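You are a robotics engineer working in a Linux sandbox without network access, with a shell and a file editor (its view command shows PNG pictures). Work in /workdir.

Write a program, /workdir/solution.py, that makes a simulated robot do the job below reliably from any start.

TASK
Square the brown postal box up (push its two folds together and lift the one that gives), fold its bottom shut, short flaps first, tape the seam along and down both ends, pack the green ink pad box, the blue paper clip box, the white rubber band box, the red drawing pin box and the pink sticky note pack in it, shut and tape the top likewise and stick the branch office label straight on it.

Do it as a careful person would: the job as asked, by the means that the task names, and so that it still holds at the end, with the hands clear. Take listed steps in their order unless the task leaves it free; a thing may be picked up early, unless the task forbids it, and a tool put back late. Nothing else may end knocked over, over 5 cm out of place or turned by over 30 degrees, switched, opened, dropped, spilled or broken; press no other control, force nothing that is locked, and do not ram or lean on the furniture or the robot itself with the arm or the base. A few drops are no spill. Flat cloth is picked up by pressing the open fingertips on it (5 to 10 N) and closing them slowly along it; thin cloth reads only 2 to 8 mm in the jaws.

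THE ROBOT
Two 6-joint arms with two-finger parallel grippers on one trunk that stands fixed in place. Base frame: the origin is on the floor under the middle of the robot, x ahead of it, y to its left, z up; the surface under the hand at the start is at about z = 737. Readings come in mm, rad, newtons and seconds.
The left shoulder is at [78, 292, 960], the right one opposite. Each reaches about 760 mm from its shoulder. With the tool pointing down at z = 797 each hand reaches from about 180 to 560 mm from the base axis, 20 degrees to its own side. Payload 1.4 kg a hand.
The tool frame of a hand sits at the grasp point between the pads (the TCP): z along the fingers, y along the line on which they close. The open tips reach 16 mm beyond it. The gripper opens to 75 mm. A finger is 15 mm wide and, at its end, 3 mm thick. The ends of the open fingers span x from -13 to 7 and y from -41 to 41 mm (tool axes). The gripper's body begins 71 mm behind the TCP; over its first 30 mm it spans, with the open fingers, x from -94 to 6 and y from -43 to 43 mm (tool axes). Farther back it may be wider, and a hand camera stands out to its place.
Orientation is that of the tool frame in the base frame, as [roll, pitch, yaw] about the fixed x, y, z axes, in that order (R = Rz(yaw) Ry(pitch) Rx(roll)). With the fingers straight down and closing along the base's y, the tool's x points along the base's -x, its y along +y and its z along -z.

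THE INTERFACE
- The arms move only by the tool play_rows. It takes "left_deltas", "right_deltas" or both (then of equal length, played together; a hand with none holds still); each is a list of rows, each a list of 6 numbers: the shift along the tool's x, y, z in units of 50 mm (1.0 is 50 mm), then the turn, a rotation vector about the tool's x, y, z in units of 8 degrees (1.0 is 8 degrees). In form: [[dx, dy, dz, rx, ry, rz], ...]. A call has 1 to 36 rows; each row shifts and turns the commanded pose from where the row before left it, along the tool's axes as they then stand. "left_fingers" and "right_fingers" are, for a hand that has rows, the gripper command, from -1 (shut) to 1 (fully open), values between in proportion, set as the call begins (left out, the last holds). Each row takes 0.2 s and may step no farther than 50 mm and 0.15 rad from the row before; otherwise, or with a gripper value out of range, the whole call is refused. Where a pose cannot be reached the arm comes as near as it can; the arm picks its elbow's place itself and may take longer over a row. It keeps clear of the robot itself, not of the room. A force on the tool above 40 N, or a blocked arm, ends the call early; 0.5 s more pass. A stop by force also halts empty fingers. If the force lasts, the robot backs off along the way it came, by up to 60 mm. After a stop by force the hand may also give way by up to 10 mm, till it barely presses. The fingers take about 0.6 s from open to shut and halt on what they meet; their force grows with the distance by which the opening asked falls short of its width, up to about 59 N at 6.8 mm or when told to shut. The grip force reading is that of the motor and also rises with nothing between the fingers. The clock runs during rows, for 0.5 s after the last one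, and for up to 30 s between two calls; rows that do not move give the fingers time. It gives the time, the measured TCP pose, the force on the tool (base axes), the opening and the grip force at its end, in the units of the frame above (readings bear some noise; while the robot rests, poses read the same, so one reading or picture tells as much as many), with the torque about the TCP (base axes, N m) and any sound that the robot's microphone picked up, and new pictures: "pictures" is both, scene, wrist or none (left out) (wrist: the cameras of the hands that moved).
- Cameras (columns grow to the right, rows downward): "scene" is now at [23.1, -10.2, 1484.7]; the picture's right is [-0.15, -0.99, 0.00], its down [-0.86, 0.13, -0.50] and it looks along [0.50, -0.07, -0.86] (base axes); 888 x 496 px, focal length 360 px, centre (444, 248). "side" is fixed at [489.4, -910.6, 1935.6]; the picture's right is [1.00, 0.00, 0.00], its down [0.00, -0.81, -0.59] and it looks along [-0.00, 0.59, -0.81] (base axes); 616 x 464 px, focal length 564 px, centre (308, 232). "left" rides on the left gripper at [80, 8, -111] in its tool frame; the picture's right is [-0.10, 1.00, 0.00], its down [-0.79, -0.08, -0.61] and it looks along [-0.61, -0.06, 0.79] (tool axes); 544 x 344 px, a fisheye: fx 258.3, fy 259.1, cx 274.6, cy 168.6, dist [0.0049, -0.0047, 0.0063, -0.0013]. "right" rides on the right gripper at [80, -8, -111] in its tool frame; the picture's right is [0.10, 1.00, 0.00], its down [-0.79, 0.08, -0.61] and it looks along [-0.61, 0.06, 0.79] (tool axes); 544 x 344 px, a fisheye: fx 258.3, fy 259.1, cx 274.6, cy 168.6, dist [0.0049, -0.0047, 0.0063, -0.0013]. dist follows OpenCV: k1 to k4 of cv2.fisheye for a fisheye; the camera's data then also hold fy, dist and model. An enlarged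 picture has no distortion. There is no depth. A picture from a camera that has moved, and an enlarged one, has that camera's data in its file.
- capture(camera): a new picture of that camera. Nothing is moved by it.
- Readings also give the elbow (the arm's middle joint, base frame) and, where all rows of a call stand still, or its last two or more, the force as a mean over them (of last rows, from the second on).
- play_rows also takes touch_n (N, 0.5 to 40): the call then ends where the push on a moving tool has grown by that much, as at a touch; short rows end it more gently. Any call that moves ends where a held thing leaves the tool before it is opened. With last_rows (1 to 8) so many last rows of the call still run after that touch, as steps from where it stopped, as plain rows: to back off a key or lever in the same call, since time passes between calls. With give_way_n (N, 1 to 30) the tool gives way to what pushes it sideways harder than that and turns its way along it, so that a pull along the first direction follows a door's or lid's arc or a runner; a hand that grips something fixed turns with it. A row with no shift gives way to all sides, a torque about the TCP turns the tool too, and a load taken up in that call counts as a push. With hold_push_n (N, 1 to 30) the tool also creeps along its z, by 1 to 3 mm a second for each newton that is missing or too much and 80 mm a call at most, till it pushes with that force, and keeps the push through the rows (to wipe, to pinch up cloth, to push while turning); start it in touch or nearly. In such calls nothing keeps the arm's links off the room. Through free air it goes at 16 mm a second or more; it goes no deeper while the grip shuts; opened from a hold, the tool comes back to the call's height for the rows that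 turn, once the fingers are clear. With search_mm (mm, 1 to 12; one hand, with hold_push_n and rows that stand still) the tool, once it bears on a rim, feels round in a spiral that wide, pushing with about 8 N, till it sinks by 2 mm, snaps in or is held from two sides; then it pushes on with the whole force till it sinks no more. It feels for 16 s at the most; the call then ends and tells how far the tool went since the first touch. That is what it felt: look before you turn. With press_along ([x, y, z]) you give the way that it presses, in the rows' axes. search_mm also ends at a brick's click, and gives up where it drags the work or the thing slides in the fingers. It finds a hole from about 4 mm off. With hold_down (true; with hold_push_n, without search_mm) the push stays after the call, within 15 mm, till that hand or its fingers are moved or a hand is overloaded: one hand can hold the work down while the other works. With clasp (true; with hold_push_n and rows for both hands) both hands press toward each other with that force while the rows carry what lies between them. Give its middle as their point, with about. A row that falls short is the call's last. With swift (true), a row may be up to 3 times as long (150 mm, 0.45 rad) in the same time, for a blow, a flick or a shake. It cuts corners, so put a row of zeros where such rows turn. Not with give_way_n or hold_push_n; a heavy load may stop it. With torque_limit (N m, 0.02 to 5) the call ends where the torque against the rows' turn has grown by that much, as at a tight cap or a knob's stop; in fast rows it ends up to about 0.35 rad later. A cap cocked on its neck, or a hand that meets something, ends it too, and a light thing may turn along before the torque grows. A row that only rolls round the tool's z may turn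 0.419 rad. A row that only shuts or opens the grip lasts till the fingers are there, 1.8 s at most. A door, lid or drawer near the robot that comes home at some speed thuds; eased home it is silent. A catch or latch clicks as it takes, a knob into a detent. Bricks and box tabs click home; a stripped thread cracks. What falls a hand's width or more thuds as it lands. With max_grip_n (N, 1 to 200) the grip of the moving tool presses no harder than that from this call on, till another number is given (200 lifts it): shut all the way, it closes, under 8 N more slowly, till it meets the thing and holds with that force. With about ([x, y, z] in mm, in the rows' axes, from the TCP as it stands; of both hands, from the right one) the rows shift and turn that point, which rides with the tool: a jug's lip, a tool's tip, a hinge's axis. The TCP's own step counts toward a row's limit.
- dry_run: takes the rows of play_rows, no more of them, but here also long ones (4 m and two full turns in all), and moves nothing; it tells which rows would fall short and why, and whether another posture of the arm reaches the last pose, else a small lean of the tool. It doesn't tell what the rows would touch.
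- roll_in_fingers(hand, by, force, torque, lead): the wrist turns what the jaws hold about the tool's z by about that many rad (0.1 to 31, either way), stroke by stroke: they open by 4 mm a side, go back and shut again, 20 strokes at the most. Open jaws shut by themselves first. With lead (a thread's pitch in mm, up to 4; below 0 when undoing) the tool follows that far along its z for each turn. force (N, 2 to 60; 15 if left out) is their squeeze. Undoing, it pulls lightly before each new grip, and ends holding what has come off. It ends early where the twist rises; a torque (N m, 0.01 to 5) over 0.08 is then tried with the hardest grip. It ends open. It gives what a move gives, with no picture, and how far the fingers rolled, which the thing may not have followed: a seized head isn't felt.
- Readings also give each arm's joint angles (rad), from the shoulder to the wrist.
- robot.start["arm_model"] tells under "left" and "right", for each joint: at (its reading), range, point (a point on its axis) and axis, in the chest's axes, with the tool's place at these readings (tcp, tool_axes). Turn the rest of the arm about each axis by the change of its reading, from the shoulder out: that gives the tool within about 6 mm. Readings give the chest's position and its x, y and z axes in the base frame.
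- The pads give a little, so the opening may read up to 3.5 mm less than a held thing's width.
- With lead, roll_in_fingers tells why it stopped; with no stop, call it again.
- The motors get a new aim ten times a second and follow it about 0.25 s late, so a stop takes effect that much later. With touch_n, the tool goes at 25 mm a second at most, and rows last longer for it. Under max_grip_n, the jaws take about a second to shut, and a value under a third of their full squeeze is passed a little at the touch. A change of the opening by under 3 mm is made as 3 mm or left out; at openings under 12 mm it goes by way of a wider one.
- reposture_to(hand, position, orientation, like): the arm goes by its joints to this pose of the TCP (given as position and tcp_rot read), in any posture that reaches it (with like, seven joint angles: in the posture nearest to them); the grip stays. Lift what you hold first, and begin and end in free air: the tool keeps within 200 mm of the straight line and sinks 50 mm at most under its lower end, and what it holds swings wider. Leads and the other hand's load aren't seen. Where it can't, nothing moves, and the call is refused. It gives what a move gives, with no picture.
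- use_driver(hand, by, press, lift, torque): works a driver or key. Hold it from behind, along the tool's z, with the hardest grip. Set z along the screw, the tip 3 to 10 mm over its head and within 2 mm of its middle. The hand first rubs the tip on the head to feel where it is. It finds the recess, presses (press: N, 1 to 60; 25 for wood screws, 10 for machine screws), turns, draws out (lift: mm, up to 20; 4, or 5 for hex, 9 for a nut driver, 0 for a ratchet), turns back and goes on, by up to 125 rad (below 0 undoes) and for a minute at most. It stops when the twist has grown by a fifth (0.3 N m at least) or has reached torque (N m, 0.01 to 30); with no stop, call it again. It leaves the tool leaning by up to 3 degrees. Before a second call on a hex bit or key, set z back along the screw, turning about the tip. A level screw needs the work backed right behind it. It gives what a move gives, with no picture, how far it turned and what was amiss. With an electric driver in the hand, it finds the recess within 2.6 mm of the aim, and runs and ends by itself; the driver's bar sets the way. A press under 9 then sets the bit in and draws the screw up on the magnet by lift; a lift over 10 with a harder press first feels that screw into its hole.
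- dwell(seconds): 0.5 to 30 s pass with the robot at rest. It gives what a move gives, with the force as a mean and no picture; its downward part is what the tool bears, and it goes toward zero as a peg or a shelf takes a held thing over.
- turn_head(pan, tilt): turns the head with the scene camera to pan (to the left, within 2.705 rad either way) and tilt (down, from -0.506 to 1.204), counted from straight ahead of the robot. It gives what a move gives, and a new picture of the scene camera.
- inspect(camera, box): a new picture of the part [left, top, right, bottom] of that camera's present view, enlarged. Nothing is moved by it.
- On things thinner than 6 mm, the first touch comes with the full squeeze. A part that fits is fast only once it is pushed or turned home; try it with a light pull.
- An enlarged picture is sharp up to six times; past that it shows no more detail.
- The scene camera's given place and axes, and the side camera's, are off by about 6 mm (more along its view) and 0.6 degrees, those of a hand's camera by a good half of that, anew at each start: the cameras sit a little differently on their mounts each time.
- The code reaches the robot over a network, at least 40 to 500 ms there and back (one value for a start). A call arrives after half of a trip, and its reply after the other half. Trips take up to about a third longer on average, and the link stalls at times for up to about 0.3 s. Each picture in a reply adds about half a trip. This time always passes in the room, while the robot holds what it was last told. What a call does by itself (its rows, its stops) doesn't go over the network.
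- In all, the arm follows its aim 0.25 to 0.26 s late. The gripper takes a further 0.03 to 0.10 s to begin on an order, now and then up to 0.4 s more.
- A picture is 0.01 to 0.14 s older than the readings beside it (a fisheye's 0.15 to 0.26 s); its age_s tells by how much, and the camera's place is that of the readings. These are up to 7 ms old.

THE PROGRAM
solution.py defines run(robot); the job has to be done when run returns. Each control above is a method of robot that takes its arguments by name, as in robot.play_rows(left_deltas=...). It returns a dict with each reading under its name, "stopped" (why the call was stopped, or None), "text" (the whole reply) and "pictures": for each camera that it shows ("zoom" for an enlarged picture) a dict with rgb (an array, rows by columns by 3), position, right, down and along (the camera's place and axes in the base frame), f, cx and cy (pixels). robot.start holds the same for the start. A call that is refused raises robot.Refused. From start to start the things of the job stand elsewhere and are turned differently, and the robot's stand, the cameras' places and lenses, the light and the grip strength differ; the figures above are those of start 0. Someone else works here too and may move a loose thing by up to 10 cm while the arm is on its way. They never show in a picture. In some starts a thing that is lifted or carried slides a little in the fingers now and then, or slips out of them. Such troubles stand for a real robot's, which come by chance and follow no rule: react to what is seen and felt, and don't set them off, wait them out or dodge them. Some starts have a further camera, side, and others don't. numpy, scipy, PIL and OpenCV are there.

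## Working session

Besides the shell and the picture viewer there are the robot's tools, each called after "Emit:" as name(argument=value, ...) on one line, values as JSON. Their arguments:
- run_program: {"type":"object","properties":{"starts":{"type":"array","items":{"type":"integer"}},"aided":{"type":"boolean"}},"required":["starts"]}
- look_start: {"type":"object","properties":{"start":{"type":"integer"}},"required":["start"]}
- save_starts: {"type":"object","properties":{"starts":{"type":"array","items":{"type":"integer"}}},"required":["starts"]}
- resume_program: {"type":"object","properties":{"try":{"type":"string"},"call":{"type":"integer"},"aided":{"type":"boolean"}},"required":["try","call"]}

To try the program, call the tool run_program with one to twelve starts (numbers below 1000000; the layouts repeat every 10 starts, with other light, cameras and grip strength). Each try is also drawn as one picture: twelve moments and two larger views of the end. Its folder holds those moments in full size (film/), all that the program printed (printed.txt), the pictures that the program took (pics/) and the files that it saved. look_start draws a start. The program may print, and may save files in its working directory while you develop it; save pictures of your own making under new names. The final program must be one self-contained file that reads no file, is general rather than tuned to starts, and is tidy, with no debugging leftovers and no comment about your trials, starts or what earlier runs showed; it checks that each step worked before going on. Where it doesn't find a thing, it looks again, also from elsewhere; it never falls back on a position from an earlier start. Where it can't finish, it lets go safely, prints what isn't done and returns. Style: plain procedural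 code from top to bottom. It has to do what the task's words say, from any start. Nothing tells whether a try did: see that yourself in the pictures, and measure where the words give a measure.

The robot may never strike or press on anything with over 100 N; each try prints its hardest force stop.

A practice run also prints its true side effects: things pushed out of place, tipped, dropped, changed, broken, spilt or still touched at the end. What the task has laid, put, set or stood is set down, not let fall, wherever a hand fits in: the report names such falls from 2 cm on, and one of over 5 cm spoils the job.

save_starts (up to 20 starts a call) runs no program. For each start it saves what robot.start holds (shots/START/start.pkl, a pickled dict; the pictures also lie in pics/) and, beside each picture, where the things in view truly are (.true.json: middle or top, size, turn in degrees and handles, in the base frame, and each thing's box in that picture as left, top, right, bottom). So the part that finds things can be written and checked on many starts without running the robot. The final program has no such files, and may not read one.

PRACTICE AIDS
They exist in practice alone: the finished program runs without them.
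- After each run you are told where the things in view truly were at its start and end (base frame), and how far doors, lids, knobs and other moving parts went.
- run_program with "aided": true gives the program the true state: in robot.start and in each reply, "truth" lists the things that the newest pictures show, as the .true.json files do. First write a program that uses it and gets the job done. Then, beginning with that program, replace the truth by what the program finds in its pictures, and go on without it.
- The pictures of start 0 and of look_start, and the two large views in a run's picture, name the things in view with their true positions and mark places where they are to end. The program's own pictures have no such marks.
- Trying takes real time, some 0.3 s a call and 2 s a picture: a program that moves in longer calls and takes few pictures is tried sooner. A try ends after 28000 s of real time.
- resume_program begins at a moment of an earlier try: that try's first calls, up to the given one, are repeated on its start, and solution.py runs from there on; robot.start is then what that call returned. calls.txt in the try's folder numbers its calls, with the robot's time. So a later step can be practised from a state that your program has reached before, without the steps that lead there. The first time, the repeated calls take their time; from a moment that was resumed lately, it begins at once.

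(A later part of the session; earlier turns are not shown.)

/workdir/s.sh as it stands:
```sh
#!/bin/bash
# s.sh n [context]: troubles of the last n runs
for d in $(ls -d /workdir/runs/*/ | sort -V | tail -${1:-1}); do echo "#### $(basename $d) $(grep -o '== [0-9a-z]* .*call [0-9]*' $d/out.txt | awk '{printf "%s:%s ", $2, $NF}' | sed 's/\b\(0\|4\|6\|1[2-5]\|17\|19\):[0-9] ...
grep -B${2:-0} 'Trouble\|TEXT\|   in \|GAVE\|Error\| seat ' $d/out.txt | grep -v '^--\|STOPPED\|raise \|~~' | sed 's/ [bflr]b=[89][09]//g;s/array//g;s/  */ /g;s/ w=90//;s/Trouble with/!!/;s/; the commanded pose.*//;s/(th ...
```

Emit:
run_program(starts=[146,149,150,151,153,154,155,157], aided=true)

```text
start 146: the program ran to its end; ended at 1346 s after 515 calls; force stops 0; side effects: none; picture: runs/122_start146/film.png
truly, at the start (base frame, mm): brown postal box middle [453.0, 29.0, 743.0], turned -87.0 degrees; green ink pad box middle [482.0, 236.0, 761.0], turned 87.0 degrees; brown postal box inside top [413.0, 27.0, 820.0], turned -87.0 degrees; blue paper clip box middle [592.0, 231.0, 763.0], turned 87.0 degrees; white rubber band box middle [418.0, 329.0, 765.0], turned 87.0 degrees; red drawing pin box middle [600.0, 321.0, 764.0], turned 87.0 degrees; pink sticky note pack middle [512.0, 325.0, 766.0], turned 87.0 degrees; branch office label middle [492.0, -503.0, 817.0], turned -90.0 degrees; brown postal box back bottom flap middle [377.0, -125.0, 753.0], turned to 0.0 degrees (shut 90.0, open 0.0); brown postal box right bottom flap middle [383.0, -160.0, 746.0], turned to -0.0 degrees (shut 90.0, open 0.0); brown postal box back wall middle [461.0, -120.0, 753.0], turned to 178.0 degrees (shut 90.0, open 0.0); brown postal box front bottom flap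 middle [369.0, 25.0, 743.0], turned to 0.0 degrees (shut 90.0, open 0.0); brown postal box right wall middle [463.0, -156.0, 746.0], turned to 2.0 degrees (shut 90.0, open 0.0); brown postal box left bottom flap middle [371.0, 60.0, 750.0], turned to 0.0 degrees (shut 90.0, open 0.0); goods board middle [506.0, 280.0, 746.0], turned 87.0 degrees; brown postal box left wall middle [451.0, 64.0, 750.0], turned to 2.0 degrees (shut 90.0, open 0.0)
truly, at the end (base frame, mm): brown postal box middle [550.0, 42.0, 789.0], turned -36.0 degrees; brown postal box inside top [505.0, -20.0, 750.0], turned -36.0 degrees; white rubber band box middle [520.0, 9.0, 762.0], turned 54.0 degrees; branch office label middle [522.0, 7.0, 837.0], turned 53.0 degrees; brown postal box back top flap middle [482.0, -51.0, 835.0], turned to 90.2 degrees (shut 90.0, open 0.0); brown postal box left top flap middle [445.0, 23.0, 831.0], turned to 89.9 degrees (shut 90.0, open 0.0); brown postal box front top flap middle [528.0, 11.0, 835.0], turned to 90.2 degrees (shut 90.0, open 0.0); brown postal box right top flap middle [565.0, -63.0, 831.0], turned to 89.9 degrees (shut 90.0, open 0.0); brown postal box back wall middle [460.0, -82.0, 789.0], turned to 89.7 degrees (shut 90.0, open 0.0); brown postal box left wall middle [414.0, 45.0, 789.0], turned to 90.3 degrees (shut 90.0, open 0.0); brown postal box right wall middle [596.0, -85.0, 789.0], turned to 90.3 degrees (shut 90.0, open 0.0); brown postal box back bottom flap middle [482.0, -51.0, 743.0], turned to 90.0 degrees (shut 90.0, open 0.0); brown postal box left bottom flap middle [445.0, 23.0, 747.0], turned to 89.7 degrees (shut 90.0, open 0.0); brown postal box right bottom flap middle [565.0, -63.0, 747.0], turned to 89.7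 degrees (shut 90.0, open 0.0); brown postal box front bottom flap middle [528.0, 11.0, 743.0], turned to 90.0 degrees (shut 90.0, open 0.0); goods board middle [506.0, 280.0, 746.0], turned 87.0 degrees
truly, parts that move: brown postal box back bottom flap turns from 90 (shut) to 0 (open) degrees: 0 at the start, -14 to 90.3 on the way, 90 at the end; brown postal box right bottom flap turns from 90 (shut) to 0 (open) degrees: -0 at the start, -0 to 122.8 on the way, 89.7 at the end; brown postal box back wall turns from 90 (shut) to 0 (open) degrees: 178 at the start, 45 to 178 on the way, 89.7 at the end; brown postal box front bottom flap turns from 90 (shut) to 0 (open) degrees: 0 at the start, -0.8 to 90.3 on the way, 90 at the end; brown postal box right wall turns from 90 (shut) to 0 (open) degrees: 2 at the start, 2 to 135 on the way, 90.3 at the end; brown postal box left bottom flap turns from 90 (shut) to 0 (open) degrees: 0 at the start, 0 to 109.5 on the way, 89.7 at the end; brown postal box left wall turns from 90 (shut) to 0 (open) degrees: 2 at the start, 2 to 135 on the way, 90.3 at the end; brown postal box back top flap turns from 90 (shut) to 0 (open) degrees: 0 at the start, -3.2 to 90.3 on the way, 90.2 at the end

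start 149: the program ran to its end; ended at 1244 s after 486 calls; force stops 0; side effects: none; picture: runs/122_start149/film.png
truly, at the start (base frame, mm): green ink pad box middle [562.0, 263.0, 754.0], turned -100.0 degrees; brown postal box inside top [446.0, -40.0, 813.0], turned -94.0 degrees; blue paper clip box middle [453.0, 282.0, 756.0], turned -100.0 degrees; white rubber band box middle [614.0, 163.0, 758.0], turned -100.0 degrees; red drawing pin box middle [434.0, 194.0, 757.0], turned -100.0 degrees; pink sticky note pack middle [521.0, 179.0, 759.0], turned -100.0 degrees; branch office label middle [451.0, -566.0, 810.0], turned -80.0 degrees; brown postal box back bottom flap middle [393.0, -187.0, 746.0], turned to 0.0 degrees (shut 90.0, open 0.0); brown postal box front bottom flap middle [402.0, -37.0, 737.0], turned to 0.0 degrees (shut 90.0, open 0.0); brown postal box left bottom flap middle [408.0, -3.0, 743.0], turned to 0.0 degrees (shut 90.0, open 0.0); brown postal box right bottom flap middle [394.0, -222.0, 739.0], turned to -0.0 degrees (shut 90.0, open 0.0); brown postal box back wall middle [476.0, -192.0, 746.0], turned to 178.0 degrees (shut 90.0, open 0.0); brown postal box left wall middle [488.0, -8.0, 743.0], turned to 2.0 degrees (shut 90.0, open 0.0); brown postal box right wall middle [474.0, -228.0, 739.0], turned to 2.0 degrees (shut 90.0, open 0.0); goods board middle [533.0, 223.0, 739.0], turned -100.0 degrees; brown postal box back top flap middle [560.0, -198.0, 746.0], turned to 0.0 degrees (shut 90.0, open 0.0)
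truly, at the end (base frame, mm): brown postal box middle [520.0, 28.0, 782.0], turned -41.0 degrees; green ink pad box middle [525.0, -44.0, 783.0], turned -130.0 degrees; brown postal box inside top [469.0, -29.0, 743.0], turned -41.0 degrees; blue paper clip box middle [450.0, -52.0, 753.0], turned -131.0 degrees; white rubber band box middle [537.0, -47.0, 757.0], turned -136.0 degrees; red drawing pin box middle [479.0, 1.0, 754.0], turned -130.0 degrees; pink sticky note pack middle [500.0, -103.0, 758.0], turned -132.0 degrees; branch office label middle [493.0, -11.0, 830.0], turned 48.0 degrees; brown postal box back top flap middle [443.0, -59.0, 828.0], turned to 90.1 degrees (shut 90.0, open 0.0); brown postal box left top flap middle [414.0, 19.0, 824.0], turned to 89.8 degrees (shut 90.0, open 0.0); brown postal box front top flap middle [494.0, 0.0, 828.0], turned to 89.8 degrees (shut 90.0, open 0.0); brown postal box right top flap middle [524.0, -78.0, 824.0], turned to 89.8 degrees (shut 90.0, open 0.0); brown postal box back wall middle [418.0, -87.0, 782.0], turned to 90.2 degrees (shut 90.0, open 0.0); brown postal box left wall middle [385.0, 44.0, 782.0], turned to 89.8 degrees (shut 90.0, open 0.0); brown postal box right wall middle [553.0, -103.0, 782.0], turned to 89.8 degrees (shut 90.0, open 0.0); brown postal box back bottom flap middle [443.0, -59.0, 737.0], turned to 90.0 degrees (shut 90.0, open 0.0)
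truly, parts that move: brown postal box back bottom flap turns from 90 (shut) to 0 (open) degrees: 0 at the start, -12.6 to 90 on the way, 90 at the end; brown postal box front bottom flap turns from 90 (shut) to 0 (open) degrees: 0 at the start, -1 to 90.3 on the way, 90 at the end; brown postal box left bottom flap turns from 90 (shut) to 0 (open) degrees: 0 at the start, 0 to 112.3 on the way, 89.7 at the end; brown postal box right bottom flap turns from 90 (shut) to 0 (open) degrees: -0 at the start, -0 to 114.8 on the way, 89.7 at the end; brown postal box back wall turns from 90 (shut) to 0 (open) degrees: 178 at the start, 45 to 178 on the way, 90.2 at the end; brown postal box left wall turns from 90 (shut) to 0 (open) degrees: 2 at the start, 2 to 135 on the way, 89.8 at the end; brown postal box right wall turns from 90 (shut) to 0 (open) degrees: 2 at the start, 2 to 135 on the way, 89.8 at the end; brown postal box back top flap turns from 90 (shut) to 0 (open) degrees: 0 at the start, -1.5 to 90.3 on the way, 90.1 at the end

start 150: the program ran to its end; ended at 1545 s after 540 calls; force stops 0; side effects: none; picture: runs/122_start150/film.png
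truly, at the start (base frame, mm): green ink pad box middle [494.0, 313.0, 763.0], turned -99.0 degrees; brown postal box inside top [389.0, 20.0, 823.0], turned -99.0 degrees; blue paper clip box middle [385.0, 330.0, 765.0], turned -99.0 degrees; white rubber band box middle [547.0, 213.0, 767.0], turned -99.0 degrees; red drawing pin box middle [367.0, 242.0, 766.0], turned -99.0 degrees; pink sticky note pack middle [454.0, 228.0, 768.0], turned -99.0 degrees; branch office label middle [359.0, -502.0, 819.0], turned -75.0 degrees; brown postal box back bottom flap middle [323.0, -121.0, 755.0], turned to 0.0 degrees (shut 90.0, open 0.0); brown postal box left bottom flap middle [355.0, 61.0, 752.0], turned to 0.0 degrees (shut 90.0, open 0.0); brown postal box front bottom flap middle [345.0, 27.0, 746.0], turned to 0.0 degrees (shut 90.0, open 0.0); brown postal box right bottom flap middle [321.0, -157.0, 748.0], turned to -0.0 degrees (shut 90.0, open 0.0); goods board middle [465.0, 272.0, 748.0], turned -99.0 degrees; brown postal box left wall middle [434.0, 49.0, 752.0], turned to 2.0 degrees (shut 90.0, open 0.0); brown postal box back wall middle [405.0, -134.0, 755.0], turned to 178.0 degrees (shut 90.0, open 0.0); brown postal box left top flap middle [513.0, 37.0, 752.0], turned to 0.0 degrees (shut 90.0, open 0.0); brown postal box back top flap middle [488.0, -147.0, 755.0], turned to 0.0 degrees (shut 90.0, open 0.0)
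truly, at the end (base frame, mm): brown postal box middle [490.0, 34.0, 792.0], turned -59.0 degrees; green ink pad box middle [472.0, -41.0, 792.0], turned -149.0 degrees; brown postal box inside top [425.0, -6.0, 752.0], turned -59.0 degrees; blue paper clip box middle [397.0, -23.0, 761.0], turned -148.0 degrees; white rubber band box middle [484.0, -47.0, 766.0], turned -149.0 degrees; red drawing pin box middle [447.0, 18.0, 763.0], turned -148.0 degrees; pink sticky note pack middle [428.0, -81.0, 767.0], turned -148.0 degrees; branch office label middle [452.0, 12.0, 839.0], turned 31.0 degrees; brown postal box left top flap middle [387.0, 57.0, 833.0], turned to 89.8 degrees (shut 90.0, open 0.0); brown postal box front top flap middle [458.0, 14.0, 837.0], turned to 90.2 degrees (shut 90.0, open 0.0); brown postal box back top flap middle [392.0, -26.0, 837.0], turned to 90.1 degrees (shut 90.0, open 0.0); brown postal box left wall middle [367.0, 90.0, 792.0], turned to 89.7 degrees (shut 90.0, open 0.0); brown postal box right top flap middle [463.0, -69.0, 833.0], turned to 89.8 degrees (shut 90.0, open 0.0); brown postal box back wall middle [360.0, -46.0, 792.0], turned to 90.3 degrees (shut 90.0, open 0.0); brown postal box left bottom flap middle [387.0, 57.0, 750.0], turned to 89.7 degrees (shut 90.0, open 0.0); brown postal box front bottom flap middle [458.0, 14.0, 746.0], turned to 90.0 degrees (shut 90.0, open 0.0)
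truly, parts that move: brown postal box back bottom flap turns from 90 (shut) to 0 (open) degrees: 0 at the start, -13.4 to 90.3 on the way, 90 at the end; brown postal box left bottom flap turns from 90 (shut) to 0 (open) degrees: 0 at the start, 0 to 110.1 on the way, 89.7 at the end; brown postal box front bottom flap turns from 90 (shut) to 0 (open) degrees: 0 at the start, -1.1 to 90.3 on the way, 90 at the end; brown postal box right bottom flap turns from 90 (shut) to 0 (open) degrees: -0 at the start, -0 to 116 on the way, 89.7 at the end; brown postal box left wall turns from 90 (shut) to 0 (open) degrees: 2 at the start, 2 to 135 on the way, 89.7 at the end; brown postal box back wall turns from 90 (shut) to 0 (open) degrees: 178 at the start, 45 to 178 on the way, 90.3 at the end; brown postal box left top flap turns from 90 (shut) to 0 (open) degrees: 0 at the start, -0.6 to 109.5 on the way, 89.8 at the end; brown postal box back top flap turns from 90 (shut) to 0 (open) degrees: 0 at the start, -3.1 to 90.3 on the way, 90.1 at the end

start 151: the program ran to its end; ended at 1459 s after 528 calls; force stops 0; side effects: none; picture: runs/122_start151/film.png
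truly, at the start (base frame, mm): brown postal box middle [536.0, 186.0, 751.0], turned -65.0 degrees; green ink pad box middle [455.0, 477.0, 768.0], turned -86.0 degrees; brown postal box inside top [500.0, 170.0, 827.0], turned -65.0 degrees; blue paper clip box middle [345.0, 469.0, 770.0], turned -86.0 degrees; white rubber band box middle [529.0, 392.0, 772.0], turned -86.0 degrees; red drawing pin box middle [348.0, 379.0, 771.0], turned -86.0 degrees; pink sticky note pack middle [435.0, 385.0, 773.0], turned -86.0 degrees; branch office label middle [605.0, -331.0, 824.0], turned -74.0 degrees; goods board middle [436.0, 430.0, 753.0], turned -86.0 degrees; brown postal box left bottom flap middle [448.0, 185.0, 757.0], turned to 0.0 degrees (shut 90.0, open 0.0); brown postal box front bottom flap middle [460.0, 151.0, 751.0], turned to 0.0 degrees (shut 90.0, open 0.0); brown postal box back bottom flap middle [523.0, 15.0, 760.0], turned to 0.0 degrees (shut 90.0, open 0.0); brown postal box left wall middle [521.0, 218.0, 757.0], turned to 2.0 degrees (shut 90.0, open 0.0); brown postal box right bottom flap middle [541.0, -15.0, 753.0], turned to -0.0 degrees (shut 90.0, open 0.0); brown postal box back wall middle [599.0, 50.0, 760.0], turned to 178.0 degrees (shut 90.0, open 0.0); brown postal box left top flap middle [594.0, 252.0, 757.0], turned to 0.0 degrees (shut 90.0, open 0.0)
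truly, at the end (base frame, mm): brown postal box middle [555.0, 102.0, 796.0], turned -26.0 degrees; green ink pad box middle [581.0, 30.0, 797.0], turned -117.0 degrees; brown postal box inside top [522.0, 33.0, 757.0], turned -26.0 degrees; blue paper clip box middle [509.0, 6.0, 767.0], turned -114.0 degrees; white rubber band box middle [592.0, 31.0, 771.0], turned -117.0 degrees; red drawing pin box middle [526.0, 66.0, 768.0], turned -115.0 degrees; pink sticky note pack middle [566.0, -30.0, 772.0], turned -115.0 degrees; branch office label middle [540.0, 61.0, 844.0], turned 62.0 degrees; brown postal box back top flap middle [504.0, -2.0, 842.0], turned to 90.1 degrees (shut 90.0, open 0.0); brown postal box left top flap middle [455.0, 65.0, 838.0], turned to 89.8 degrees (shut 90.0, open 0.0); brown postal box front top flap middle [539.0, 67.0, 842.0], turned to 89.7 degrees (shut 90.0, open 0.0); brown postal box back wall middle [488.0, -36.0, 796.0], turned to 90.0 degrees (shut 90.0, open 0.0); brown postal box right top flap middle [588.0, 0.0, 838.0], turned to 89.8 degrees (shut 90.0, open 0.0); brown postal box left wall middle [421.0, 82.0, 796.0], turned to 90.0 degrees (shut 90.0, open 0.0); brown postal box back bottom flap middle [504.0, -2.0, 751.0], turned to 90.0 degrees (shut 90.0, open 0.0); brown postal box left bottom flap middle [455.0, 65.0, 754.0], turned to 89.7 degrees (shut 90.0, open 0.0)
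truly, parts that move: brown postal box left bottom flap turns from 90 (shut) to 0 (open) degrees: 0 at the start, 0 to 115.9 on the way, 89.7 at the end; brown postal box front bottom flap turns from 90 (shut) to 0 (open) degrees: 0 at the start, -1.1 to 90.3 on the way, 90 at the end; brown postal box back bottom flap turns from 90 (shut) to 0 (open) degrees: 0 at the start, -14.1 to 90 on the way, 90 at the end; brown postal box left wall turns from 90 (shut) to 0 (open) degrees: 2 at the start, 2 to 135 on the way, 90 at the end; brown postal box right bottom flap turns from 90 (shut) to 0 (open) degrees: -0 at the start, -0 to 108.6 on the way, 89.7 at the end; brown postal box back wall turns from 90 (shut) to 0 (open) degrees: 178 at the start, 45 to 178 on the way, 90 at the end; brown postal box left top flap turns from 90 (shut) to 0 (open) degrees: 0 at the start, 0 to 115.3 on the way, 89.8 at the end; brown postal box front top flap turns from 90 (shut) to 0 (open) degrees: 0 at the start, 0 to 89.7 on the way, 89.7 at the end

start 153: the program ran to its end; ended at 1526 s after 538 calls; force stops 1, the hardest at 40 N; side effects: none; picture: runs/122_start153/film.png
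truly, at the start (base frame, mm): green ink pad box middle [517.0, 435.0, 750.0], turned -92.0 degrees; brown postal box inside top [455.0, 153.0, 809.0], turned -102.0 degrees; blue paper clip box middle [407.0, 438.0, 752.0], turned -92.0 degrees; white rubber band box middle [582.0, 343.0, 754.0], turned -92.0 degrees; red drawing pin box middle [400.0, 348.0, 753.0], turned -92.0 degrees; pink sticky note pack middle [488.0, 345.0, 755.0], turned -92.0 degrees; branch office label middle [406.0, -366.0, 806.0], turned -100.0 degrees; brown postal box back bottom flap middle [381.0, 16.0, 741.0], turned to 0.0 degrees (shut 90.0, open 0.0); brown postal box right bottom flap middle [377.0, -19.0, 735.0], turned to -0.0 degrees (shut 90.0, open 0.0); brown postal box left bottom flap middle [423.0, 196.0, 739.0], turned to 0.0 degrees (shut 90.0, open 0.0); goods board middle [494.0, 390.0, 735.0], turned -92.0 degrees; brown postal box front bottom flap middle [412.0, 163.0, 732.0], turned to 0.0 degrees (shut 90.0, open 0.0); brown postal box back wall middle [463.0, -2.0, 741.0], turned to 178.0 degrees (shut 90.0, open 0.0); brown postal box right wall middle [455.0, -36.0, 735.0], turned to 2.0 degrees (shut 90.0, open 0.0); brown postal box left wall middle [501.0, 179.0, 739.0], turned to 2.0 degrees (shut 90.0, open 0.0); brown postal box left top flap middle [579.0, 163.0, 739.0], turned to 0.0 degrees (shut 90.0, open 0.0)
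truly, at the end (base frame, mm): brown postal box middle [515.0, 146.0, 778.0], turned -26.0 degrees; green ink pad box middle [539.0, 71.0, 779.0], turned -117.0 degrees; brown postal box inside top [482.0, 76.0, 738.0], turned -26.0 degrees; blue paper clip box middle [465.0, 45.0, 749.0], turned -117.0 degrees; white rubber band box middle [551.0, 76.0, 753.0], turned -118.0 degrees; red drawing pin box middle [490.0, 105.0, 748.0], turned -116.0 degrees; branch office label middle [497.0, 105.0, 826.0], turned -117.0 degrees; brown postal box left top flap middle [416.0, 108.0, 820.0], turned to 89.9 degrees (shut 90.0, open 0.0); brown postal box front top flap middle [499.0, 111.0, 824.0], turned to 90.2 degrees (shut 90.0, open 0.0); brown postal box back top flap middle [466.0, 41.0, 824.0], turned to 90.2 degrees (shut 90.0, open 0.0); brown postal box left wall middle [381.0, 125.0, 778.0], turned to 89.8 degrees (shut 90.0, open 0.0); brown postal box right top flap middle [549.0, 44.0, 820.0], turned to 89.9 degrees (shut 90.0, open 0.0); brown postal box back wall middle [449.0, 7.0, 778.0], turned to 90.2 degrees (shut 90.0, open 0.0); brown postal box left bottom flap middle [416.0, 108.0, 736.0], turned to 89.7 degrees (shut 90.0, open 0.0); brown postal box front bottom flap middle [499.0, 111.0, 732.0], turned to 90.0 degrees (shut 90.0, open 0.0); brown postal box back bottom flap middle [466.0, 41.0, 732.0], turned to 90.0 degrees (shut 90.0, open 0.0)
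truly, parts that move: brown postal box back bottom flap turns from 90 (shut) to 0 (open) degrees: 0 at the start, -13.7 to 90.3 on the way, 90 at the end; brown postal box right bottom flap turns from 90 (shut) to 0 (open) degrees: -0 at the start, -0.6 to 109.8 on the way, 89.7 at the end; brown postal box left bottom flap turns from 90 (shut) to 0 (open) degrees: 0 at the start, 0 to 115.5 on the way, 89.7 at the end; brown postal box front bottom flap turns from 90 (shut) to 0 (open) degrees: 0 at the start, -0.8 to 90.3 on the way, 90 at the end; brown postal box back wall turns from 90 (shut) to 0 (open) degrees: 178 at the start, 45 to 178 on the way, 90.2 at the end; brown postal box right wall turns from 90 (shut) to 0 (open) degrees: 2 at the start, 2 to 135 on the way, 89.8 at the end; brown postal box left wall turns from 90 (shut) to 0 (open) degrees: 2 at the start, 2 to 135 on the way, 89.8 at the end; brown postal box left top flap turns from 90 (shut) to 0 (open) degrees: 0 at the start, 0 to 109.6 on the way, 89.9 at the end

start 154: the program ran to its end; ended at 1610 s after 573 calls; force stops 0; side effects: none; picture: runs/122_start154/film.png
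truly, at the start (base frame, mm): green ink pad box middle [468.0, 528.0, 766.0], turned -76.0 degrees; brown postal box inside top [504.0, 235.0, 826.0], turned -80.0 degrees; blue paper clip box middle [361.0, 502.0, 768.0], turned -76.0 degrees; white rubber band box middle [555.0, 457.0, 770.0], turned -76.0 degrees; red drawing pin box middle [378.0, 414.0, 769.0], turned -76.0 degrees; pink sticky note pack middle [463.0, 435.0, 771.0], turned -76.0 degrees; branch office label middle [691.0, -254.0, 822.0], turned -83.0 degrees; brown postal box back bottom flap middle [485.0, 80.0, 758.0], turned to 0.0 degrees (shut 90.0, open 0.0); goods board middle [457.0, 480.0, 751.0], turned -76.0 degrees; brown postal box right bottom flap middle [495.0, 46.0, 752.0], turned to -0.0 degrees (shut 90.0, open 0.0); brown postal box left bottom flap middle [459.0, 263.0, 755.0], turned to 0.0 degrees (shut 90.0, open 0.0); brown postal box front bottom flap middle [461.0, 228.0, 749.0], turned to 0.0 degrees (shut 90.0, open 0.0); brown postal box back wall middle [568.0, 94.0, 758.0], turned to 178.0 degrees (shut 90.0, open 0.0); brown postal box right wall middle [574.0, 59.0, 752.0], turned to 2.0 degrees (shut 90.0, open 0.0); brown postal box left wall middle [537.0, 277.0, 755.0], turned to 2.0 degrees (shut 90.0, open 0.0); red tape gun middle [603.0, -110.0, 776.0], turned 15.0 degrees
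truly, at the end (base frame, mm): brown postal box middle [534.0, 168.0, 795.0], turned -21.0 degrees; green ink pad box middle [569.0, 100.0, 795.0], turned -111.0 degrees; brown postal box inside top [507.0, 96.0, 755.0], turned -21.0 degrees; blue paper clip box middle [500.0, 70.0, 766.0], turned -112.0 degrees; white rubber band box middle [581.0, 104.0, 769.0], turned -115.0 degrees; red drawing pin box middle [510.0, 131.0, 767.0], turned -111.0 degrees; pink sticky note pack middle [559.0, 38.0, 770.0], turned -109.0 degrees; branch office label middle [522.0, 124.0, 842.0], turned -111.0 degrees; brown postal box back top flap middle [494.0, 59.0, 840.0], turned to 90.2 degrees (shut 90.0, open 0.0); brown postal box left top flap middle [439.0, 122.0, 836.0], turned to 89.9 degrees (shut 90.0, open 0.0); brown postal box front top flap middle [521.0, 132.0, 840.0], turned to 90.2 degrees (shut 90.0, open 0.0); brown postal box back wall middle [480.0, 24.0, 795.0], turned to 90.3 degrees (shut 90.0, open 0.0); brown postal box right top flap middle [576.0, 69.0, 836.0], turned to 89.9 degrees (shut 90.0, open 0.0); brown postal box left wall middle [403.0, 135.0, 795.0], turned to 89.7 degrees (shut 90.0, open 0.0); brown postal box back bottom flap middle [494.0, 59.0, 749.0], turned to 90.0 degrees (shut 90.0, open 0.0); brown postal box left bottom flap middle [439.0, 122.0, 753.0], turned to 89.7 degrees (shut 90.0, open 0.0)
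truly, parts that move: brown postal box back bottom flap turns from 90 (shut) to 0 (open) degrees: 0 at the start, -12.5 to 90.3 on the way, 90 at the end; brown postal box right bottom flap turns from 90 (shut) to 0 (open) degrees: -0 at the start, -0 to 109.4 on the way, 89.7 at the end; brown postal box left bottom flap turns from 90 (shut) to 0 (open) degrees: 0 at the start, 0 to 110 on the way, 89.7 at the end; brown postal box front bottom flap turns from 90 (shut) to 0 (open) degrees: 0 at the start, -0.8 to 90.3 on the way, 90 at the end; brown postal box back wall turns from 90 (shut) to 0 (open) degrees: 178 at the start, 45 to 178 on the way, 90.3 at the end; brown postal box right wall turns from 90 (shut) to 0 (open) degrees: 2 at the start, 2 to 135 on the way, 89.7 at the end; brown postal box left wall turns from 90 (shut) to 0 (open) degrees: 2 at the start, 2 to 135 on the way, 89.7 at the end; brown postal box back top flap turns from 90 (shut) to 0 (open) degrees: 0 at the start, -2 to 90.3 on the way, 90.2 at the end

start 155: the program ran to its end; ended at 1407 s after 541 calls; force stops 0; side effects: none; picture: runs/122_start155/film.png
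truly, at the start (base frame, mm): brown postal box middle [392.0, 127.0, 743.0], turned -83.0 degrees; green ink pad box middle [379.0, 445.0, 761.0], turned -88.0 degrees; brown postal box inside top [353.0, 123.0, 820.0], turned -83.0 degrees; blue paper clip box middle [269.0, 441.0, 763.0], turned -88.0 degrees; white rubber band box middle [450.0, 357.0, 765.0], turned -88.0 degrees; red drawing pin box middle [268.0, 351.0, 764.0], turned -88.0 degrees; pink sticky note pack middle [356.0, 354.0, 766.0], turned -88.0 degrees; branch office label middle [471.0, -401.0, 817.0], turned -57.0 degrees; goods board middle [358.0, 399.0, 746.0], turned -88.0 degrees; label feeder middle [493.0, -387.0, 779.0], turned -57.0 degrees; red tape gun middle [408.0, -223.0, 771.0], turned 8.0 degrees; brown postal box left bottom flap middle [309.0, 153.0, 750.0], turned to 0.0 degrees (shut 90.0, open 0.0); brown postal box left wall middle [388.0, 162.0, 750.0], turned to 2.0 degrees (shut 90.0, open 0.0); brown postal box front bottom flap middle [309.0, 118.0, 743.0], turned to 0.0 degrees (shut 90.0, open 0.0); brown postal box left top flap middle [468.0, 171.0, 750.0], turned to 0.0 degrees (shut 90.0, open 0.0); brown postal box right bottom flap middle [334.0, -66.0, 746.0], turned to -0.0 degrees (shut 90.0, open 0.0)
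truly, at the end (base frame, mm): brown postal box middle [515.0, 87.0, 789.0], turned -30.0 degrees; green ink pad box middle [536.0, 13.0, 790.0], turned -118.0 degrees; brown postal box inside top [477.0, 21.0, 749.0], turned -30.0 degrees; blue paper clip box middle [465.0, -7.0, 760.0], turned -119.0 degrees; white rubber band box middle [549.0, 14.0, 764.0], turned -120.0 degrees; red drawing pin box middle [485.0, 56.0, 761.0], turned -119.0 degrees; pink sticky note pack middle [517.0, -46.0, 765.0], turned -119.0 degrees; branch office label middle [494.0, 47.0, 837.0], turned 61.0 degrees; brown postal box back top flap middle [459.0, -14.0, 835.0], turned to 90.2 degrees (shut 90.0, open 0.0); brown postal box left top flap middle [414.0, 57.0, 831.0], turned to 89.9 degrees (shut 90.0, open 0.0); brown postal box front top flap middle [496.0, 54.0, 835.0], turned to 90.2 degrees (shut 90.0, open 0.0); brown postal box right top flap middle [542.0, -16.0, 831.0], turned to 89.9 degrees (shut 90.0, open 0.0); brown postal box back wall middle [441.0, -47.0, 789.0], turned to 90.7 degrees (shut 90.0, open 0.0); brown postal box left wall middle [380.0, 75.0, 789.0], turned to 89.3 degrees (shut 90.0, open 0.0); brown postal box right wall middle [575.0, -35.0, 789.0], turned to 89.3 degrees (shut 90.0, open 0.0); brown postal box back bottom flap middle [459.0, -14.0, 743.0], turned to 90.0 degrees (shut 90.0, open 0.0)
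truly, parts that move: brown postal box left bottom flap turns from 90 (shut) to 0 (open) degrees: 0 at the start, 0 to 109.2 on the way, 89.7 at the end; brown postal box left wall turns from 90 (shut) to 0 (open) degrees: 2 at the start, 2 to 135 on the way, 89.3 at the end; brown postal box front bottom flap turns from 90 (shut) to 0 (open) degrees: 0 at the start, -0.9 to 90.3 on the way, 90 at the end; brown postal box left top flap turns from 90 (shut) to 0 (open) degrees: 0 at the start, 0 to 109.4 on the way, 89.9 at the end; brown postal box right bottom flap turns from 90 (shut) to 0 (open) degrees: -0 at the start, -0 to 109.1 on the way, 89.7 at the end; brown postal box front top flap turns from 90 (shut) to 0 (open) degrees: 0 at the start, -14.9 to 90.3 on the way, 90.2 at the end; brown postal box back wall turns from 90 (shut) to 0 (open) degrees: 178 at the start, 45 to 178 on the way, 90.7 at the end; brown postal box right top flap turns from 90 (shut) to 0 (open) degrees: -0 at the start, -1.5 to 109.2 on the way, 89.9 at the end

start 157: the program ran to its end; ended at 1494 s after 534 calls; force stops 0; side effects: none; picture: runs/122_start157/film.png
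truly, at the start (base frame, mm): brown postal box middle [460.0, 14.0, 744.0], turned -105.0 degrees; green ink pad box middle [502.0, 313.0, 762.0], turned -99.0 degrees; brown postal box inside top [422.0, 24.0, 821.0], turned -105.0 degrees; blue paper clip box middle [393.0, 330.0, 764.0], turned -99.0 degrees; white rubber band box middle [555.0, 213.0, 766.0], turned -99.0 degrees; red drawing pin box middle [375.0, 241.0, 765.0], turned -99.0 degrees; pink sticky note pack middle [462.0, 228.0, 767.0], turned -99.0 degrees; branch office label middle [344.0, -509.0, 818.0], turned -75.0 degrees; brown postal box back bottom flap middle [339.0, -108.0, 754.0], turned to 0.0 degrees (shut 90.0, open 0.0); brown postal box right bottom flap middle [334.0, -143.0, 747.0], turned to -0.0 degrees (shut 90.0, open 0.0); brown postal box back wall middle [420.0, -131.0, 754.0], turned to 178.0 degrees (shut 90.0, open 0.0); brown postal box right wall middle [411.0, -165.0, 747.0], turned to 2.0 degrees (shut 90.0, open 0.0); brown postal box front bottom flap middle [379.0, 36.0, 744.0], turned to 0.0 degrees (shut 90.0, open 0.0); brown postal box left bottom flap middle [392.0, 69.0, 751.0], turned to 0.0 degrees (shut 90.0, open 0.0); brown postal box back top flap middle [501.0, -153.0, 754.0], turned to 0.0 degrees (shut 90.0, open 0.0); brown postal box left wall middle [469.0, 48.0, 751.0], turned to 2.0 degrees (shut 90.0, open 0.0)
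truly, at the end (base frame, mm): brown postal box middle [543.0, 5.0, 790.0], turned -59.0 degrees; brown postal box inside top [477.0, -34.0, 751.0], turned -59.0 degrees; blue paper clip box middle [453.0, -50.0, 761.0], turned -149.0 degrees; white rubber band box middle [535.0, -68.0, 765.0], turned -154.0 degrees; red drawing pin box middle [496.0, -7.0, 762.0], turned -149.0 degrees; pink sticky note pack middle [479.0, -113.0, 766.0], turned -149.0 degrees; branch office label middle [505.0, -18.0, 838.0], turned 31.0 degrees; brown postal box back top flap middle [444.0, -54.0, 836.0], turned to 90.2 degrees (shut 90.0, open 0.0); brown postal box left top flap middle [440.0, 29.0, 832.0], turned to 89.9 degrees (shut 90.0, open 0.0); brown postal box right top flap middle [514.0, -98.0, 832.0], turned to 89.9 degrees (shut 90.0, open 0.0); brown postal box front top flap middle [510.0, -15.0, 836.0], turned to 90.2 degrees (shut 90.0, open 0.0); brown postal box left wall middle [420.0, 62.0, 790.0], turned to 89.8 degrees (shut 90.0, open 0.0); brown postal box back wall middle [411.0, -74.0, 790.0], turned to 90.2 degrees (shut 90.0, open 0.0); brown postal box right wall middle [534.0, -131.0, 790.0], turned to 89.8 degrees (shut 90.0, open 0.0); brown postal box left bottom flap middle [440.0, 29.0, 748.0], turned to 89.7 degrees (shut 90.0, open 0.0); brown postal box back bottom flap middle [444.0, -54.0, 744.0], turned to 90.0 degrees (shut 90.0, open 0.0)
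truly, parts that move: brown postal box back bottom flap turns from 90 (shut) to 0 (open) degrees: 0 at the start, -13.4 to 90.3 on the way, 90 at the end; brown postal box right bottom flap turns from 90 (shut) to 0 (open) degrees: -0 at the start, -0 to 109.5 on the way, 89.7 at the end; brown postal box back wall turns from 90 (shut) to 0 (open) degrees: 178 at the start, 45 to 178 on the way, 90.2 at the end; brown postal box right wall turns from 90 (shut) to 0 (open) degrees: 2 at the start, 2 to 135 on the way, 89.8 at the end; brown postal box front bottom flap turns from 90 (shut) to 0 (open) degrees: 0 at the start, -1 to 90.3 on the way, 90 at the end; brown postal box left bottom flap turns from 90 (shut) to 0 (open) degrees: 0 at the start, 0 to 109.6 on the way, 89.7 at the end; brown postal box back top flap turns from 90 (shut) to 0 (open) degrees: 0 at the start, -1 to 90.3 on the way, 90.2 at the end; brown postal box left wall turns from 90 (shut) to 0 (open) degrees: 2 at the start, 2 to 135 on the way, 89.8 at the end
```

```bash
cd /workdir && ./s.sh 8 1; for d in runs/122*; do tail -3 $d/out.txt | cut -c1-200; done
```

```text
#### 122_start146 1:14 2:42 3:52 5:80 7:119 8:130 9:183 10:214 11:224 16:334 18:372 20:404 21:424 22:461 23:477 24:502 end:513  lifts 1
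 gun gap 21.8
 line up [-3.2 -7.1 0.8 0.7] seat [ 1.1 -0. -2.1 -0.8] q 0.16
 find blue [581.3 324.2 748.2 -3.4] m 0.68 q 0.39
!! packing thing 5 of 5: the blue paper clip box has been moved.
311 in pack_next put_in reach_for
 gun gap 21.8
 line up [-0.1 -1.6 1. 0.1] seat [ 0.9 1.2 -1.9 -0.5] q 0.17
 stays [-1.2 -0.2 2. 0.7] q 0.41
 label white 0.83 seat [ -2.1 3.2 0.9 3.2 -11.5 6.2] q 0.37
#### 122_start149 1:14 2:41 3:51 5:79 7:111 8:122 9:174 10:205 11:215 16:315 18:343 20:375 21:395 22:433 23:449 24:473 end:484  lifts 1
 gun gap 21.8
 line up [-3.5 -4.1 0.9 0.1] seat [ 1.1 -1.2 3.8 0.9] q 0.14
 gun gap 21.8
 line up [-1.9 -2.8 0.9 -0. ] seat [-0. -1.9 3.7 0.6] q 0.15
 stays [-2.5 -3.3 1.9 -0.7] q 0.40
 label white 0.97 seat [-0.2 0. 2.8 3.7 -0.4 -0.2] q 0.47
#### 122_start150 1:14 2:43 3:53 5:81 7:113 8:134 9:189 10:231 11:241 16:335 18:373 20:405 21:425 22:462 23:478 24:527 end:538  lifts 1
 gun gap 21.8
 line up [-1.4 -1.3 1. -0.1] seat [-2.4 -1.2 3.8 0.9] q 0.16
 gun gap 21.8
 line up [-0.8 1.9 1. 0.4] seat [-1.8 0.1 1.7 1.4] q 0.19
 stays [-1.8 1. -1.6 -0.4] q 0.53
 label white 1.00 seat [ 0.5 2.3 3.1 2.8 1. -1.3] q 0.55
#### 122_start151 1:14 2:46 3:56 5:84 7:116 8:146 9:200 10:231 11:241 16:336 18:374 20:408 21:438 22:475 23:490 24:515 end:526  lifts 1
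 gun gap 21.9
 line up [ 0.2 -2.5 0.8 -0.6] seat [ 2.5 -0.2 3.1 1.2] q 0.18
 gun gap 21.9
 line up [-0.5 -0.8 0.7 0.2] seat [1.1 0. 3.3 1.2] q 0.21
 stays [-1.3 1.8 -0.4 0.2] q 0.34
 label white 1.00 seat [ 3. 3.3 7.5 1.6 -3.7 9.5] q 0.54
#### 122_start153 1:14 2:44 3:54 5:82 7:114 8:145 9:200 10:222 11:222 16:331 18:369 20:401 21:421 22:459 23:475 24:525 end:536  lifts 1
!! squaring the box up: stopped in row 12 (right hand): the force on the tool passed its limit at 40 N 
40 in square_up fold_past_square move play
 astray 18.0
 line up [-1.1 -6.1 1. 0.2] seat [-1.6 -2. 0.9 0.3] q 0.17
 find red d [458.6 349.3 730.4 -1.5] m 0.67 q 0.37
!! packing thing 4 of 5: the red drawing pin box has been moved.
288 in pack_next put_in reach_for
 gun gap 21.7
 line up [ 0.9 -2. 0.9 -0. ] seat [ 2. -2. -4.3 0.1] q 0.14
!! laying the label on: stopped in row 4 (right hand): the held thing left the tool
489 in lay_label take_label fingers play
490 trouble [-1.5 3.6 1.1] yaw+0.2 w=89 bt=90 ft=90 lt=90 | roller -193 -235 -141 lean 79 tilt 0 gap 0.0
 label white 0.03 seat [-1.6 -3.7 8.5 7.1 -4.2 -2. ] q 0.07
496 label [-1.3 3.7 0.9] yaw+0.2 w=89 bt=90 ft=90 lt=90 rt=90 | 
!! laying the label on: the label is not in the fingers.
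496 in lay_label
497 trouble [-1.3 3.7 0.9] yaw+0.2 w=89 bt=90 ft=90 lt=90 rt=90 | 
498 TEXT ['left hand out of reach, approached as far as the arm can: row 1 (row 1: the arm would meet the other arm; short by 8.0 mm and 0.017 rad)']
!! letting go: an arm did not follow its aim.
500 TEXT ['left hand out of reach, approached as far as the arm can: row 1 (row 1: the arm would meet the other arm; short by 7.0 mm and 0.017 rad)']
!! letting go: an arm did not follow its aim.
502 TEXT ['left hand out of reach, approached as far as the arm can: row 1 (row 1: the arm would meet the other arm; short by 8.0 mm and 0.017 rad)']
!! letting go: an arm did not follow its aim.
 stays [-3. -1.1 1.6 -0.2] q 0.50
 label white 0.96 seat [-0.8 -0.2 4.2 -0.1 1.8 0.6] q 0.50
#### 122_start154 1:14 2:43 3:53 5:81 7:114 8:145 9:198 10:239 11:249 16:378 18:416 20:448 21:478 22:516 23:532 24:560 end:571  lifts 1
 gun gap 21.8
 line up [-2.2 -2.6 1. 0.2] seat [-1.4 2. -3.7 -0.8] q 0.11
!! packing thing 1 of 5: stopped in row 9 (left hand): the held thing left the tool
261 in pack_next put_in travel play
 gun gap 21.8
 line up [-0.2 -0.2 1. -0.4] seat [ 1.3 -0.7 -4. -5.2] q 0.14
 stays [-3.9 -2. 0.4 0.4] q 0.51
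551 TEXT ['left hand out of reach, approached as far as the arm can: row 4 (row 4: the arm would meet the other arm; short by 14.0 mm and 0.052 rad)']
 label white 0.99 seat [-0.3 0.5 2.4 1.5 1.7 1.7] q 0.58
#### 122_start155 1:14 2:42 3:52 5:80 7:112 8:133 9:187 10:229 11:229 16:350 18:401 20:433 21:453 22:489 23:505 24:528 end:539  lifts 1
 gun gap 21.8
 line up [ 0.6 -4. 0.9 -0.1] seat [ 3.3 4. 2. -0.2] q 0.14
!! packing thing 3 of 5: stopped in row 5 (left hand): the held thing left the tool
278 in pack_next put_in move play
 find blue [257. 463.4 748.6 1.6] m 0.79 q 0.38
!! packing thing 3 of 5: the blue paper clip box has been moved.
291 in pack_next put_in reach_for
357 raised [ 32.6 -30.7 1.6] yaw-9.3 w=89 | r[-10 6 2]F[ 2 0 -2] 
358 TEXT ["right hand out of reach, approached as far as the arm can: row 1 (row 1: the arm can't take that pose from this posture; short by 0.0 mm and 0.07 rad)"]
!! creasing the right top flap: an arm did not follow its aim.
359 in crease_top crease_short_flap bring_box carry carry_pinched fingers play
 gun gap 21.8
 line up [ 0.9 -0.6 -0.6 0.1] seat [ 3.5 3.8 -1.6 -0.3] q 0.14
 stays [ 0.6 -3.5 0. -1.3] q 0.42
 label white 0.99 seat [ 3.1 1.7 -0.1 5.5 -3.1 4.7] q 0.44
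#### 122_start157 1:14 2:60 3:70 5:98 7:130 8:141 9:196 10:227 11:237 16:343 18:381 20:413 21:433 22:469 23:485 24:521 end:532  lifts 2
 gun gap 21.8
 line up [-0.9 -0.3 1. -0.1] seat [-6. -0.1 1.2 0.7] q 0.12
 find white [482.4 235.4 748.5 -9.9] m 0.85 q 0.43
!! packing thing 2 of 5: the white rubber band box has been moved.
264 in pack_next put_in reach_for
 gun gap 21.8
 line up [0.1 0.4 1. 0.2] seat [-4.3 0.1 -0.5 -0.2] q 0.11
 stays [-1.5 -0.3 -1.4 0.2] q 0.47
 label white 0.89 seat [ 1.8 2.5 3.5 10. 1. 0.1] q 0.53
515 labelled [ 3.4 -3.5  1.4] yaw+0.3 w=90 bb=90 bt=90 ft=90 lt=89 rt=89 | 
== end call 513 t 1343.2
heard 162:r 164:rrr 169:rrr 170:rr 171:snap 440:rsnapr 442:rrr 447:rrr 448:rrsnapr 449:snap
486 labelled [1.7 8.4 2.8] yaw+0.5 w=89 bb=90 bt=90 ft=89 lt=89 rt=89 | 
== end call 484 t 1241.5
heard 153:r 155:rrr 160:rrr 161:rr 162:snap 412:rsnapr 414:rrr 419:rrr 420:rrsnapr 421:rsnap
540 labelled [-3.2  3.4  0.5] yaw-0.3 w=89 fb=90 lb=89 bt=90 ft=90 lt=89 rt=89 | 
== end call 538 t 1540.8
heard 168:r 170:rrr 175:rr 176:rr 177:snap 441:rsnapr 443:rrr 448:rrr 449:rrsnapr 450:rsnap
528 labelled [ 3.5 -6.1  1.6] yaw+0.6 w=90 bb=90 lb=89 bt=90 ft=89 lt=89 rt=89 | 
== end call 526 t 1455.9
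heard 179:r 180:r 181:rrr 186:rrr 187:rr 188:snap 454:rsnapr 456:rrr 461:rrr 462:rrsnapr 463:rsnap
538 labelled [-1.1  4.4  0.9] yaw+0.5 w=89 fb=90 lb=89 bt=90 ft=90 lt=89 rt=89 | 
== end call 536 t 1522.4
heard 179:r 181:rrrr 186:rrr 187:rr 188:snap 438:r 440:rrrr 445:rr 446:rrsnapr 447:snap
573 labelled [-0.9 -5.   3.5] yaw+0.2 w=89 bb=90 lb=89 bt=90 ft=90 lt=89 rt=89 | 
== end call 571 t 1606.8
heard 177:r 178:r 179:rrr 184:rrr 185:rr 186:snap 260:thud 495:rrsnapr 496:r 497:rrr 502:rrr 503:rsnapr 504:snap
541 labelled [ 4.2 -5.9  1.6] yaw-0.0 w=89 bb=90 bt=90 ft=90 lt=89 rt=89 | 
== end call 539 t 1403.6
heard 167:r 169:rrr 174:rrr 175:rr 176:snap 469:rsnapr 471:rrr 476:rrr 477:rrsnapr 478:rsnap
534 labelled [ 0.8 -2.1  2.1] yaw+0.0 w=89 lb=89 bt=90 ft=90 lt=89 rt=89 | 
== end call 532 t 1490.7
heard 175:r 177:rrr 182:rr 183:rr 184:snap 449:rsnapr 451:rrr 456:rrr 457:rrsnapr 458:snap
```

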